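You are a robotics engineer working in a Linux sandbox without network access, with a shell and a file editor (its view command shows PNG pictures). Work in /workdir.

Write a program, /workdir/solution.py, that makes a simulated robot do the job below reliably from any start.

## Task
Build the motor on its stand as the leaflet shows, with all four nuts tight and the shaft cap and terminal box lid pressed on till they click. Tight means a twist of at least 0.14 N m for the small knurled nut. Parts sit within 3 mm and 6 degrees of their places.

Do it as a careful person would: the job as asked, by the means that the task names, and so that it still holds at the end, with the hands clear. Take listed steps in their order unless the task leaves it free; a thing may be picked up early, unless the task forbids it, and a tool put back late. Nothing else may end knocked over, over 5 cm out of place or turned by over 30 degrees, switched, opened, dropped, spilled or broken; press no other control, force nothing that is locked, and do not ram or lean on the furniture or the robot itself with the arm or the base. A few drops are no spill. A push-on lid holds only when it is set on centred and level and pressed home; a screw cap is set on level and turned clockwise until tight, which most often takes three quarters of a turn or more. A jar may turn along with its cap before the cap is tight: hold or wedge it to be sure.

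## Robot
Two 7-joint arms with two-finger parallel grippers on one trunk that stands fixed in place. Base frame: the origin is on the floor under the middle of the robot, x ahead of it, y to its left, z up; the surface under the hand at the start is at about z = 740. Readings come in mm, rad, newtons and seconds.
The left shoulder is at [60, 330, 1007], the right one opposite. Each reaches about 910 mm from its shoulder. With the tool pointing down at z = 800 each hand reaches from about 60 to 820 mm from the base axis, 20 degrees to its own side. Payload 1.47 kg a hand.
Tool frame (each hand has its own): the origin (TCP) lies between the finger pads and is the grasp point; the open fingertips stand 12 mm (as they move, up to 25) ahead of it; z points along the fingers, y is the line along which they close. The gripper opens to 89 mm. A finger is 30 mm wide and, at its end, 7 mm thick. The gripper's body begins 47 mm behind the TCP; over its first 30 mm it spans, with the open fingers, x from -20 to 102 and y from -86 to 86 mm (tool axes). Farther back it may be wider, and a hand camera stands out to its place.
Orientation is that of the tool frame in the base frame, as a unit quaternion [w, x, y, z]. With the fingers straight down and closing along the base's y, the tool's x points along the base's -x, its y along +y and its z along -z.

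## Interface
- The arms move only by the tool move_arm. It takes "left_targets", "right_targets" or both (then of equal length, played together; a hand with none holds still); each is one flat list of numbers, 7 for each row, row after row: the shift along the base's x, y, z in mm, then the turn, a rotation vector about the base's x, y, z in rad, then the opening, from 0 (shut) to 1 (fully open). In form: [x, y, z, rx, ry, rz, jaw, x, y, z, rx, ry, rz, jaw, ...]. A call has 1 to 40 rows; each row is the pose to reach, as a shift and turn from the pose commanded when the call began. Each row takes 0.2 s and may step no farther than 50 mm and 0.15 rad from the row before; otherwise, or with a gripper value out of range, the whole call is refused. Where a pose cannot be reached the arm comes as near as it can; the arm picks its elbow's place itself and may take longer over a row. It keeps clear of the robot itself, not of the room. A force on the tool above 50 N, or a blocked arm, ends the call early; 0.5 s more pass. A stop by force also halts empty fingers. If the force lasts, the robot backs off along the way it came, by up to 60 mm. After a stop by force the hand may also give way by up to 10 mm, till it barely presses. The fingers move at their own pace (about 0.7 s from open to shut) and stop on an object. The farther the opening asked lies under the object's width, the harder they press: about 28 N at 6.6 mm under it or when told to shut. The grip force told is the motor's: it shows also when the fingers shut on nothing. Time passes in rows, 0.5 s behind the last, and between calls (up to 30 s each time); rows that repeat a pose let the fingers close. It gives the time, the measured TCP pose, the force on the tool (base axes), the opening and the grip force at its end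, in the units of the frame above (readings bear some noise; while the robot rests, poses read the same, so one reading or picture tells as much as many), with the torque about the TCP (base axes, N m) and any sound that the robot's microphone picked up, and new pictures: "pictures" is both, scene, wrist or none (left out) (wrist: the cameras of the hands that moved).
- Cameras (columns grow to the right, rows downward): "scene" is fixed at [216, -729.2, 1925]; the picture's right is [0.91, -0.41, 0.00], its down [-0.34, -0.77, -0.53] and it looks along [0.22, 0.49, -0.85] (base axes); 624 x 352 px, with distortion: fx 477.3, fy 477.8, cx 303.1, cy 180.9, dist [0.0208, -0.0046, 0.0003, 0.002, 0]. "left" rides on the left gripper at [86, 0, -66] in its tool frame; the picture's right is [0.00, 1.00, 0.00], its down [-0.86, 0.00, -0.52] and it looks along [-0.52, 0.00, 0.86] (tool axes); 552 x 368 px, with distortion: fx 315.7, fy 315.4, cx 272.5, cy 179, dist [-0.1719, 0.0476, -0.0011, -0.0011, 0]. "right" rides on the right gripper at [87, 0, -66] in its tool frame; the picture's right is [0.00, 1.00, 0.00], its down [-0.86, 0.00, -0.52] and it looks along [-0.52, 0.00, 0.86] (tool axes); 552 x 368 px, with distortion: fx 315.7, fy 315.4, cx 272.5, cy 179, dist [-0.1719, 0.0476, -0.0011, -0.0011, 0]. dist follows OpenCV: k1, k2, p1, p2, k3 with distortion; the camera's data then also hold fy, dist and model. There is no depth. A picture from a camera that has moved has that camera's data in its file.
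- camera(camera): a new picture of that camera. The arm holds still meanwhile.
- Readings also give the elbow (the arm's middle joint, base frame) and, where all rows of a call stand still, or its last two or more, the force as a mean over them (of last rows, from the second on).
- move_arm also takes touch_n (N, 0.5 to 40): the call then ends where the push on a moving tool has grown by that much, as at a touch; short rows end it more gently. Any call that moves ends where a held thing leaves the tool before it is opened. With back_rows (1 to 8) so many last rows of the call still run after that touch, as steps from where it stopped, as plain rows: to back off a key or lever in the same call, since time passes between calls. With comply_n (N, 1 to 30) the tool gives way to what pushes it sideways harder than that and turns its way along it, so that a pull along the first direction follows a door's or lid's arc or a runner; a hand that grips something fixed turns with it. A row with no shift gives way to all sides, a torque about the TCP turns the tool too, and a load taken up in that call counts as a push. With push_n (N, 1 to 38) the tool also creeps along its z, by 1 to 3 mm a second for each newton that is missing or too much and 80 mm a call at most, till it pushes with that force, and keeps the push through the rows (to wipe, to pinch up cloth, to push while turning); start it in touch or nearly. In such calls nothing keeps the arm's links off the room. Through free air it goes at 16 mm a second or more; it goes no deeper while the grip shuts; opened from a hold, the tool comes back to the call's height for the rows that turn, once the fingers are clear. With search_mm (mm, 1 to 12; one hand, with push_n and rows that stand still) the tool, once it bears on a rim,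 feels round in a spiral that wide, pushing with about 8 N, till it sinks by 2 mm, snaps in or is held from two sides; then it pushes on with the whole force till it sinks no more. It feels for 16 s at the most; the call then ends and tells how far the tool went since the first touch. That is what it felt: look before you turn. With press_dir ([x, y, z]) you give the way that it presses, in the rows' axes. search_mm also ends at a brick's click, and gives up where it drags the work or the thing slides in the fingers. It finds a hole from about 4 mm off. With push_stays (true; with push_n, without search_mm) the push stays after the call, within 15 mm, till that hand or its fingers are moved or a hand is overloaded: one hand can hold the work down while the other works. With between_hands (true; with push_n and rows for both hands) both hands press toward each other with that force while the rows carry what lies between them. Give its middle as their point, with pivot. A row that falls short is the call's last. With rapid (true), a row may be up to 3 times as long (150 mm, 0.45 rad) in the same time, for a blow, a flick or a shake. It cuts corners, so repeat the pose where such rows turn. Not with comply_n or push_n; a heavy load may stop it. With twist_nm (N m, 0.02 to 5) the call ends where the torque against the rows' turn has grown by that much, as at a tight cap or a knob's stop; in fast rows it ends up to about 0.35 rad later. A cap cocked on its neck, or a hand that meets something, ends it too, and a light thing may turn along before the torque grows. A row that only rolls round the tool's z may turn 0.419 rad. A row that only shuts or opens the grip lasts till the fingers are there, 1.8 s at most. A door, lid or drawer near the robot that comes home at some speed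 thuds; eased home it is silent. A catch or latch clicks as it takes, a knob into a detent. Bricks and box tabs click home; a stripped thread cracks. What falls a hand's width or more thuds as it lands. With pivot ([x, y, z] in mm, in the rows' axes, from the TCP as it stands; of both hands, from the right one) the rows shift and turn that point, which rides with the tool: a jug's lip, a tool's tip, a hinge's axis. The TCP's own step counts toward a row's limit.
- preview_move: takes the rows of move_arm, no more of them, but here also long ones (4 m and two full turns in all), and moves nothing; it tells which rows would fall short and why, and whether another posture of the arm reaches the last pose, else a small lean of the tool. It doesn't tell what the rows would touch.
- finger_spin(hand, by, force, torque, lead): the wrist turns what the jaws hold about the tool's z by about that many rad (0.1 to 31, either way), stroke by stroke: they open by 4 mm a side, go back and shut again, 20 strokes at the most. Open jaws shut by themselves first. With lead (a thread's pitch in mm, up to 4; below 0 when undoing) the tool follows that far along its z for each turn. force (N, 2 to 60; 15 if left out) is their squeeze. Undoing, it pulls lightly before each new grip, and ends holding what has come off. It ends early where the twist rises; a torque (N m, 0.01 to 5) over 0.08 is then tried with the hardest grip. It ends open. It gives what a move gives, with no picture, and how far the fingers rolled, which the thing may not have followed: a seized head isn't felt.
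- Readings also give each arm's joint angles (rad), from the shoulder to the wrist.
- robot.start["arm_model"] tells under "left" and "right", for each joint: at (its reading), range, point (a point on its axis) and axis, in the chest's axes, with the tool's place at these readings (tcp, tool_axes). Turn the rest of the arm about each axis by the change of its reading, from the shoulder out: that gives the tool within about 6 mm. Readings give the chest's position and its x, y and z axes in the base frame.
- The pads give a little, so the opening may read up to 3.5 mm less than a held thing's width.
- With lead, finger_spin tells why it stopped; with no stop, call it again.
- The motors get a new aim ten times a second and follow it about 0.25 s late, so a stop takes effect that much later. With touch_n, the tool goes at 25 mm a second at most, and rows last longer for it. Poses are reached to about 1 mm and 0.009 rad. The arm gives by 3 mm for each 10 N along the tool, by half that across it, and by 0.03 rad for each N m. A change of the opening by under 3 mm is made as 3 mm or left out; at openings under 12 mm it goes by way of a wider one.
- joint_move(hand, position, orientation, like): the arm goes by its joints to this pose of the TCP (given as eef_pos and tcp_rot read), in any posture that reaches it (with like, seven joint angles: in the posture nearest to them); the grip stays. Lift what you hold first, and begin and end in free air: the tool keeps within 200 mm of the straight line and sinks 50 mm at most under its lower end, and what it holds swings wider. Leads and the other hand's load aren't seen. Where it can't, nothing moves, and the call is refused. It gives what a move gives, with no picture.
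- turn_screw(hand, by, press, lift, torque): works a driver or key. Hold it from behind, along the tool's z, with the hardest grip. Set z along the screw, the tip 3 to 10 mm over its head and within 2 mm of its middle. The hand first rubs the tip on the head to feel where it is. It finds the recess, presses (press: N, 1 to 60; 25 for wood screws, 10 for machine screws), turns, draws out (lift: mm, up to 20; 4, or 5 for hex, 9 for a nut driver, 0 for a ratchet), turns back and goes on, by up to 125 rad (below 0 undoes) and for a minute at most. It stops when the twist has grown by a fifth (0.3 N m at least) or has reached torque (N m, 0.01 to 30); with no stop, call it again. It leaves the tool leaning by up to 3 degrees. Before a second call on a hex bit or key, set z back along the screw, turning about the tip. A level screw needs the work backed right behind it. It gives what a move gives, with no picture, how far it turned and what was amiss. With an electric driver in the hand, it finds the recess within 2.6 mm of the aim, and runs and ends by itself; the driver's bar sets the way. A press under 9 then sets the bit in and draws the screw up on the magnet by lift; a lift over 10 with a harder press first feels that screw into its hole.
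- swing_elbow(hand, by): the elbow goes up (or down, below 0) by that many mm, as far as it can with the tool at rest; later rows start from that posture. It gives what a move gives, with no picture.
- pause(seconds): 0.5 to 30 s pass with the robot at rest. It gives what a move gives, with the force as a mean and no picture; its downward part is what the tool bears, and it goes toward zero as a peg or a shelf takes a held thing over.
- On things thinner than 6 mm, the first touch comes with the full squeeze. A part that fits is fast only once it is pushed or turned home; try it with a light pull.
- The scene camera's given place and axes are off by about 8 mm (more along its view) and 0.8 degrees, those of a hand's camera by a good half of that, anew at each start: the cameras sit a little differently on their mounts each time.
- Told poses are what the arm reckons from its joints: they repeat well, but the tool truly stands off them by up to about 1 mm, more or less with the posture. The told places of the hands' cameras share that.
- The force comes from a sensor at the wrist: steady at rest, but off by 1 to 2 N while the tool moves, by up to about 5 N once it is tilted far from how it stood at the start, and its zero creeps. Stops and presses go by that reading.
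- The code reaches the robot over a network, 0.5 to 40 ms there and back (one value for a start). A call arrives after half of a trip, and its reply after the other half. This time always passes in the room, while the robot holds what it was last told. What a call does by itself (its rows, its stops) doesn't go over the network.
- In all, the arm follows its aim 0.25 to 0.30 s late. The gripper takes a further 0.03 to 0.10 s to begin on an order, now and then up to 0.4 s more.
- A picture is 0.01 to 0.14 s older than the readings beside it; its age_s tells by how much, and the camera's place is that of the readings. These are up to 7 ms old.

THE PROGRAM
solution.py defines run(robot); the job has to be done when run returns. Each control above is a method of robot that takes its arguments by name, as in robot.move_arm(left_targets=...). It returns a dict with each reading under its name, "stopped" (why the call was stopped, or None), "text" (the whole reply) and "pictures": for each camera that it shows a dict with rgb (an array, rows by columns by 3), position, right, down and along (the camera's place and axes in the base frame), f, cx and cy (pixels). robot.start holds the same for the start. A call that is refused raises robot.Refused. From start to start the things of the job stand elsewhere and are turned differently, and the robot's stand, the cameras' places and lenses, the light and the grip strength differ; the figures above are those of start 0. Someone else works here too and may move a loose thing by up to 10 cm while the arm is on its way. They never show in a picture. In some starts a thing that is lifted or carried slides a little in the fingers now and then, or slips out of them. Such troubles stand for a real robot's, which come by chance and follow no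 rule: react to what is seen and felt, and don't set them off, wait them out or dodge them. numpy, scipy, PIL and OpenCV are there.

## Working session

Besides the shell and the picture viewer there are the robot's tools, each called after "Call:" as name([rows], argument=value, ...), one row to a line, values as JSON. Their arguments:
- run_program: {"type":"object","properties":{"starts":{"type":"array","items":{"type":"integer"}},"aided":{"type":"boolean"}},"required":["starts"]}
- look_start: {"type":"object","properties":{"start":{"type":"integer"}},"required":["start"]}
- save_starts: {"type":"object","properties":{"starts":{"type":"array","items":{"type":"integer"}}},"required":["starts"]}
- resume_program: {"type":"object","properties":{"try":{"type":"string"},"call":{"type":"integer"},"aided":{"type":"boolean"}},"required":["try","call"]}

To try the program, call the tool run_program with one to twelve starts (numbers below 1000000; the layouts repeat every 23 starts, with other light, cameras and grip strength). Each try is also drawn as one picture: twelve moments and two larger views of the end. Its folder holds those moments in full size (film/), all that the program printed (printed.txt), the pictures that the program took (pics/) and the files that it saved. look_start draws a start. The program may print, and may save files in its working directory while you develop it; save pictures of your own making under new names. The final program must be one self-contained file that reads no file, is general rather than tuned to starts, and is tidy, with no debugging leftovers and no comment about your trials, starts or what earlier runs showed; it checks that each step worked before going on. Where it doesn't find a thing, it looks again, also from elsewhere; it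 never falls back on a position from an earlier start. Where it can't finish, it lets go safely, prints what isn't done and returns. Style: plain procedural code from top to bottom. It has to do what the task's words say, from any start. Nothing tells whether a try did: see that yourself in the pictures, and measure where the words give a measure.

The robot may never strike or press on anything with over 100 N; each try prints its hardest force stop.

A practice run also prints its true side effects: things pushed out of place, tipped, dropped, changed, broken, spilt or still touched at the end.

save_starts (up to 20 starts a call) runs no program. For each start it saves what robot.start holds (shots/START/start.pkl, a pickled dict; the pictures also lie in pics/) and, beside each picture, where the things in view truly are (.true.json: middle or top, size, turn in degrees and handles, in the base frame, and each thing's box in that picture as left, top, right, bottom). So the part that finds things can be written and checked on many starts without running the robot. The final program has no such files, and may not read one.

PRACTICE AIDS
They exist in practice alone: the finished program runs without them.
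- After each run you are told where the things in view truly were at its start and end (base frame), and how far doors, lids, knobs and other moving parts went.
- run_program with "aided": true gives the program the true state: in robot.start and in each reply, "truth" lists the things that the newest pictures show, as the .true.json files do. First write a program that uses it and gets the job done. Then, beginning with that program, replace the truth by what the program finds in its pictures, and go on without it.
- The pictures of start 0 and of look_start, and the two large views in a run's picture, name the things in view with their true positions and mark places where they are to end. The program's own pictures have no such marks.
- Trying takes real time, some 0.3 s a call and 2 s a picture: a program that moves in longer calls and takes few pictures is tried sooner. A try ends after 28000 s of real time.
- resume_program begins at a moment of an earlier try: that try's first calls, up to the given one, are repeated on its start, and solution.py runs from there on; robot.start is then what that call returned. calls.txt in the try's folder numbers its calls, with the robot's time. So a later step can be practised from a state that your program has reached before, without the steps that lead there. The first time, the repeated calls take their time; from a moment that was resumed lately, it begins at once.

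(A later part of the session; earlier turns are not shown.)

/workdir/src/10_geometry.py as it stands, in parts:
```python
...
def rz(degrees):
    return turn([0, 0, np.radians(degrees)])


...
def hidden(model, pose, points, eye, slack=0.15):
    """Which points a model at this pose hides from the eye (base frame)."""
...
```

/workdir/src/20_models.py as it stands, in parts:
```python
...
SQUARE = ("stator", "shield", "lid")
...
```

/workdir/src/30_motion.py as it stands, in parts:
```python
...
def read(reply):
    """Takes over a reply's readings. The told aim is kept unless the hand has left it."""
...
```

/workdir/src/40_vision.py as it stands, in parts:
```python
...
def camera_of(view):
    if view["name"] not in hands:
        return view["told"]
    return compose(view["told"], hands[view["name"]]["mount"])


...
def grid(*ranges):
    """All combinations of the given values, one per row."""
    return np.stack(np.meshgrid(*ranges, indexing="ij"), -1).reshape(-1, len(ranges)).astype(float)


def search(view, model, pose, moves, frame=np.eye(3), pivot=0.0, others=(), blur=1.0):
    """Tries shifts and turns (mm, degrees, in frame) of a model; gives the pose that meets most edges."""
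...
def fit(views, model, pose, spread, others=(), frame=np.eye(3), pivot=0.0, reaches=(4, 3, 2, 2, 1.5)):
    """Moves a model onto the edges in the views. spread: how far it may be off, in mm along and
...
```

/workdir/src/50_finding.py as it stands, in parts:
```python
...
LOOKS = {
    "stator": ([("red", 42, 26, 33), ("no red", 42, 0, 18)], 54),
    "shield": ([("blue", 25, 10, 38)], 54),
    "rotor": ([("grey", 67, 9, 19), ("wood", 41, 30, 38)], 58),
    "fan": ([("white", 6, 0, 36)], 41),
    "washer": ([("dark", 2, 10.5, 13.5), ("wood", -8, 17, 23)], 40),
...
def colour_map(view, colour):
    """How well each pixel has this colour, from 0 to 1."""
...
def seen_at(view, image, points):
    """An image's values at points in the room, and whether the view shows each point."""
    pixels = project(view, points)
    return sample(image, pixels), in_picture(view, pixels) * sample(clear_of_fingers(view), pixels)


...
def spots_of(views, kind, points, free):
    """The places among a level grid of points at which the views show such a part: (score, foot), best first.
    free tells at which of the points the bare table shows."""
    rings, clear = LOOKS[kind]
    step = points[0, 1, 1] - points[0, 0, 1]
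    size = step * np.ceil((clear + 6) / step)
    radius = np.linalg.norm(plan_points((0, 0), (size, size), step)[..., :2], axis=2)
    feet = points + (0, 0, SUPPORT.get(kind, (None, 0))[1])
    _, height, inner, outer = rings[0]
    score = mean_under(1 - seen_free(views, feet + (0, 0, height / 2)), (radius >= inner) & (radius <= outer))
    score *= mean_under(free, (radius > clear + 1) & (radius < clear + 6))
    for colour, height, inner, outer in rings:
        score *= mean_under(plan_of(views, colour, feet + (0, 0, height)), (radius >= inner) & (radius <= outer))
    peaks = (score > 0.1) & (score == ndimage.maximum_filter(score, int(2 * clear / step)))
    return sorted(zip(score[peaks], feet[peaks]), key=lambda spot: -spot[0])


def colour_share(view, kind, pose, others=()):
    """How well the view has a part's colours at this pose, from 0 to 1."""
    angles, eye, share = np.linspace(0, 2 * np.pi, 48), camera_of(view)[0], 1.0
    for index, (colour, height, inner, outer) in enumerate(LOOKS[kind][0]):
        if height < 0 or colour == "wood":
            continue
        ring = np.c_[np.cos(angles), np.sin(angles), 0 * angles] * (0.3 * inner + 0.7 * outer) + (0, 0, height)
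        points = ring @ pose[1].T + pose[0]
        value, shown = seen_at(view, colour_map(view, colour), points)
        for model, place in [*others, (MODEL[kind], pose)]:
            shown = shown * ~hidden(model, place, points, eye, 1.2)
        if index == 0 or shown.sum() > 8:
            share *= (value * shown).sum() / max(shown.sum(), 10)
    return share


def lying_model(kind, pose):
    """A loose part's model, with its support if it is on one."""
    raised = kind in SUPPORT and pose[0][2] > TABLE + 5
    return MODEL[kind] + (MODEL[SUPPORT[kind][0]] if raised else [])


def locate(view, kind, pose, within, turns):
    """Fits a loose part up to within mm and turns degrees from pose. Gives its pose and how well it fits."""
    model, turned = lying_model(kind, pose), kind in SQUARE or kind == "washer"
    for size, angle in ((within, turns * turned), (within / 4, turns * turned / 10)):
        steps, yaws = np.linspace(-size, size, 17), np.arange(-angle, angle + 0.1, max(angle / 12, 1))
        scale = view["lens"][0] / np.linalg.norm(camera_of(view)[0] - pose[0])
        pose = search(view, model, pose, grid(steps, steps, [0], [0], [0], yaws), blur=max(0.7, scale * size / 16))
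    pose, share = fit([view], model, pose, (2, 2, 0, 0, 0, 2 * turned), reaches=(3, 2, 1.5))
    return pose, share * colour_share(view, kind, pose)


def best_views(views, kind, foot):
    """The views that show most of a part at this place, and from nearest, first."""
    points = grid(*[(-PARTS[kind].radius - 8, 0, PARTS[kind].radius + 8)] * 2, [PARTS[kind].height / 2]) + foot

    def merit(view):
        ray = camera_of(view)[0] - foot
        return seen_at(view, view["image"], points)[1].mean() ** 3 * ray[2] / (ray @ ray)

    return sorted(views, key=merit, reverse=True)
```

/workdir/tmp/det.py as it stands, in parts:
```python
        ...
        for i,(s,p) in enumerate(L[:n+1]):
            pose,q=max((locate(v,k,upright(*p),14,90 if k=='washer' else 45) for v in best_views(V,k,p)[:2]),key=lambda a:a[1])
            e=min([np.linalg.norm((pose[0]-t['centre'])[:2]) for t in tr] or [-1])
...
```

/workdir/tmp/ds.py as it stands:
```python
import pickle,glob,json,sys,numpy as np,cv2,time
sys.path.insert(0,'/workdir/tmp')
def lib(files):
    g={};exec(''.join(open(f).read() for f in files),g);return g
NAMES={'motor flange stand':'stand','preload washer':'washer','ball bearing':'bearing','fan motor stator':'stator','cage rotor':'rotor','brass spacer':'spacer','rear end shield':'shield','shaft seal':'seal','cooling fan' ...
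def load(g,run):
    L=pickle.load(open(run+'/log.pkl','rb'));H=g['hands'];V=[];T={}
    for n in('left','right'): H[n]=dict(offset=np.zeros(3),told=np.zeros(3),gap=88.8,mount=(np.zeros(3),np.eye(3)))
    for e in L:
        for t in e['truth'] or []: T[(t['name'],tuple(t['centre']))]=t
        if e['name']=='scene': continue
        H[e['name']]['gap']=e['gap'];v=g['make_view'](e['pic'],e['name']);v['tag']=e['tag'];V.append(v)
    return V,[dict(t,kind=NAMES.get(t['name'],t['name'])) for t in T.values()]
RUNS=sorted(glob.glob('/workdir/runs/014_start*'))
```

View /workdir/tmp/a.png

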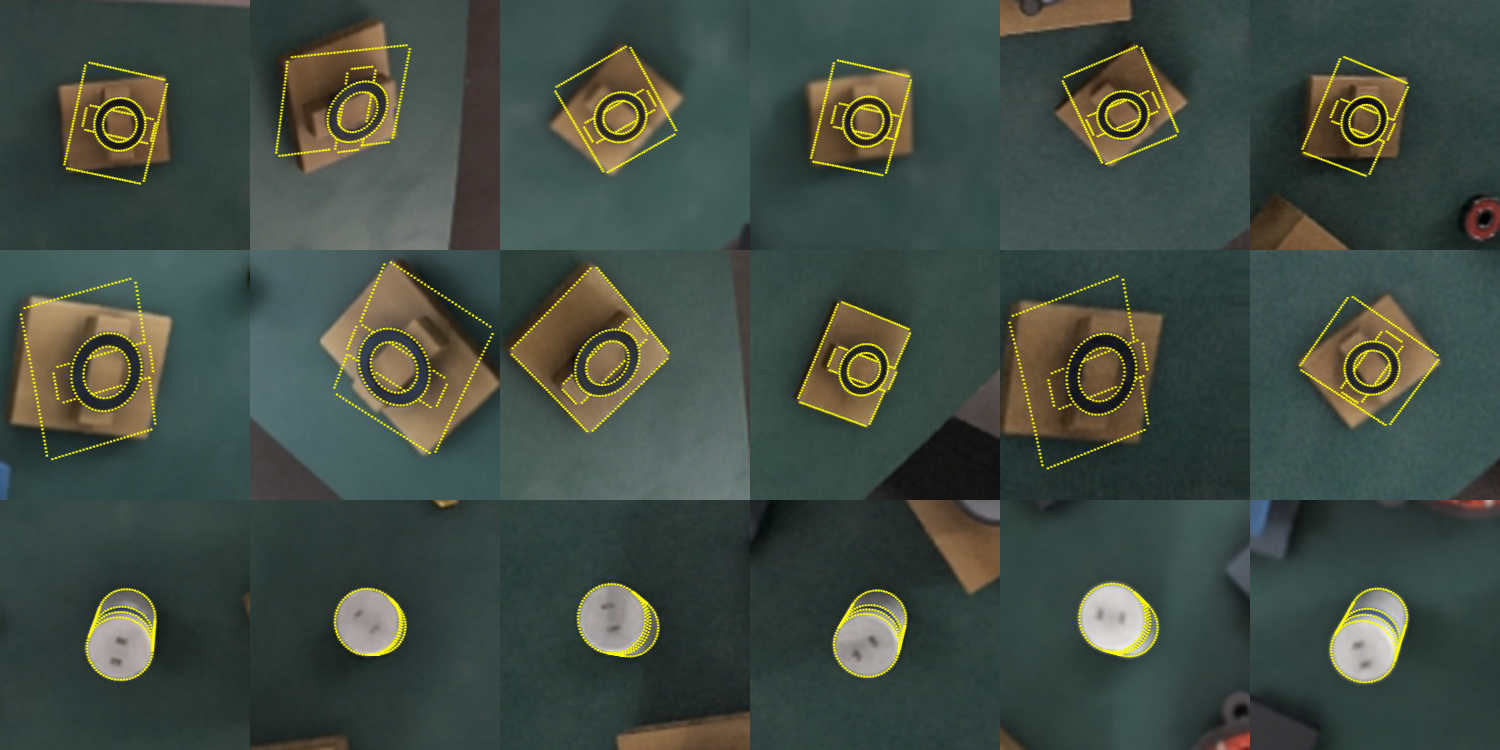

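```bash
cd /workdir/src; python3 - <<'E'
s=open('50_finding.py').read()
a=s.index('def colour_share');b=s.index('def lying_model')
s=s[:a]+'''def colour_share(view, kind, pose, others=()):
    """How well the view has the colour of a part's top at this pose, from 0 to 1."""
    colour, height, inner, outer = LOOKS[kind][0][0]
    angles = np.linspace(0, 2 * np.pi, 48)
    ring = np.c_[np.cos(angles), np.sin(angles), 0 * angles] * (0.3 * inner + 0.7 * outer) + (0, 0, height)
    points = ring @ pose[1].T + pose[0]
    value, shown = seen_at(view, colour_map(view, colour), points)
    for model, place in others:
        shown = shown * ~hidden(model, place, points, camera_of(view)[0])
    return (value * shown).sum() / max(shown.sum(), 10)


'''+s[b:]
a=s.index('def locate');b=s.index('def best_views')
s=s[:a]+'''def locate(view, kind, pose, within, any_yaw=False):
    """Fits a loose part up to within mm from pose. Gives its pose and how well it fits, from 0 to 1."""
    model = lying_model(kind, pose)
    period = 90 if kind in SQUARE else 180 if kind == "washer" else 0
    scale = view["lens"][0] / np.linalg.norm(camera_of(view)[0] - pose[0])
    results = []
    for start in range(0, period if period and any_yaw else 1, 30):
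        found = pose[0], rz(start) @ pose[1]
        for size, angle in ((within, 15), (within / 5, 3)):
            steps, yaws = np.linspace(-size, size, 15), np.linspace(-angle, angle, 7) if period else [0]
            found = search(view, model, found, grid(steps, steps, [0], [0], [0], yaws), blur=max(0.7, scale * size / 14))
        found, share = fit([view], model, found, (2, 2, 0, 0, 0, 2 * bool(period)), reaches=(3, 2, 1.5))
        results.append((found, share * (0.3 + 0.7 * colour_share(view, kind, found))))
    return max(results, key=lambda result: result[1])


'''+s[b:]
s=s.replace("peaks = (score > 0.1)","peaks = (score > 0.05)")
open('50_finding.py','w').write(s)
E
cd ../tmp; sed -i "s/14,90 if k=='washer' else 45)/14,True)/" det.py; export OMP_NUM_THREADS=1; (python3 det.py 0 > d0.txt & python3 det.py 1 > d1.txt; wait); sort d0.txt d1.txt
```

```text
23 23  stat 81/76|24/16 shie 97/86|10/21 roto 82/63(4) fan 95/87|39/31 wash 70/91 lid 100/55|37/31 bear 93/100 91/100|36/43 capa 18/89|6/33 nut 99/89 88/90 85/89 84/90|52/27 cap 99/90|60/51 seal 94/92|49/19 spac 83/89
24 23  stat 65/61|20/19 shie 100/89|8/24 roto 87/71 fan 95/87|40/36 wash 66/88 lid 100/59|33/44 bear 93/99 79/85|28/48 capa 22/89 nut 99/100 98/93 86/92 85/90|44/28 cap 94/66|65/35 seal 98/93|33/28 spac 97/97|6/22
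25 21  stat 76/64|33/13 shie 100/89|10/20 roto 89/55 fan 92/91|38/40 wash 45/56 lid 100/40|40/11 bear 93/58 75/58|21/30 capa 25/92|7/16 nut 100/99 99/90 85/93 74/43|49/27 cap 92/83|57/44 seal 96/81|63/13 spac 81/72
26 20  stat 80/60|21/9 shie 100/87|8/13 roto 68/64 fan 97/77|38/34 wash 36/56 lid 85/56|30/49 bear 92/74 85/66|31/44 capa 18/92 nut 100/86 100/89 99/92 91/85|63/28 cap 93/82|60/17 seal 97/82|39/13 spac 91/96|11/29
27 22  stat 71/67|27/16 shie 99/93|11/22 roto 85/70 fan 86/94|39/40 wash 50/85 lid 95/54|34/11 bear 94/96 85/71|34/39 capa 20/92|5/35 nut 99/100 98/94 90/87 88/96|28/29 cap 92/74|54/51 seal 94/88|54/18 spac 75/85
28 20  stat 71/61 shie 99/89|7/22 roto 53/58 fan 81/86|67/27 wash 57/83 lid 99/65|33/28 bear 95/83 89/86|10/21 capa 23/85|6/42 nut 89/91 86/91 81/90 78/93|52/28 cap 73/86 seal 97/75|32/15 spac 91/94|8/30
29 22  stat 74/71 shie 100/83 roto 75/68(4) fan 91/73|40/36 wash 60/76 lid 100/61|32/12 bear 96/85 93/85|9/11 capa 30/94|13/27 nut 100/94 100/90 99/100 77/88|44/29 cap 93/72 seal 94/64|36/26 spac 97/99|6/18
30 23  stat 79/71|30/11 shie 100/84|10/18 roto 83/67 fan 87/79|43/40 wash 49/76 lid 100/52|33/10 bear 97/88 94/89|36/39 capa 21/87|6/35 nut 100/92 100/95 100/89 85/83|49/28 cap 87/81|65/47 seal 98/75|53/15 spac 92/77
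31 25  stat 74/69|5/10 shie 90/75|9/23 roto 60/68 fan 86/67|38/34 wash 54/86 lid 100/73?|27/35 bear 95/68 92/84|10/23 capa 21/85|7/35 nut 100/82 100/90 100/85 100/96|42/38 cap 72/87 seal 99/65|28/38 spac 98/79|5/19
32 25  stat 82/72|27/18 shie 88/78|10/14 roto 85/69 fan 96/83|38/39 wash 54/89 lid 96/50|41/21 bear 98/97 77/98|18/52 capa 22/89|6/16 nut 100/90 100/91 99/100 80/90|48/32 cap 95/90|59/52 seal 95/91|61/26 spac 94/99|9/28
33 26  stat 80/63|36/17 shie 98/79|9/14 roto 90/43(6) fan 94/67|72/42 wash 53/88 lid 100/49?|40/16 bear 86/85 84/53|22/36 capa 19/91|7/18 nut 99/82 99/90 98/87 68/97|35/30 cap 79/83|53/47 seal 95/53|55/12 spac 61/75
34 26  stat 77/68|5/12 shie 99/84|8/22 roto 91/60 fan 85/84|62/30 wash 65/88 lid 86/75?|34/17 bear 98/94 93/94|9/13 capa 25/92|6/17 nut 100/91 96/94 68/91 67/92|60/35 cap 100/74 seal 91/89|33/9 spac 95/93|6/24
```

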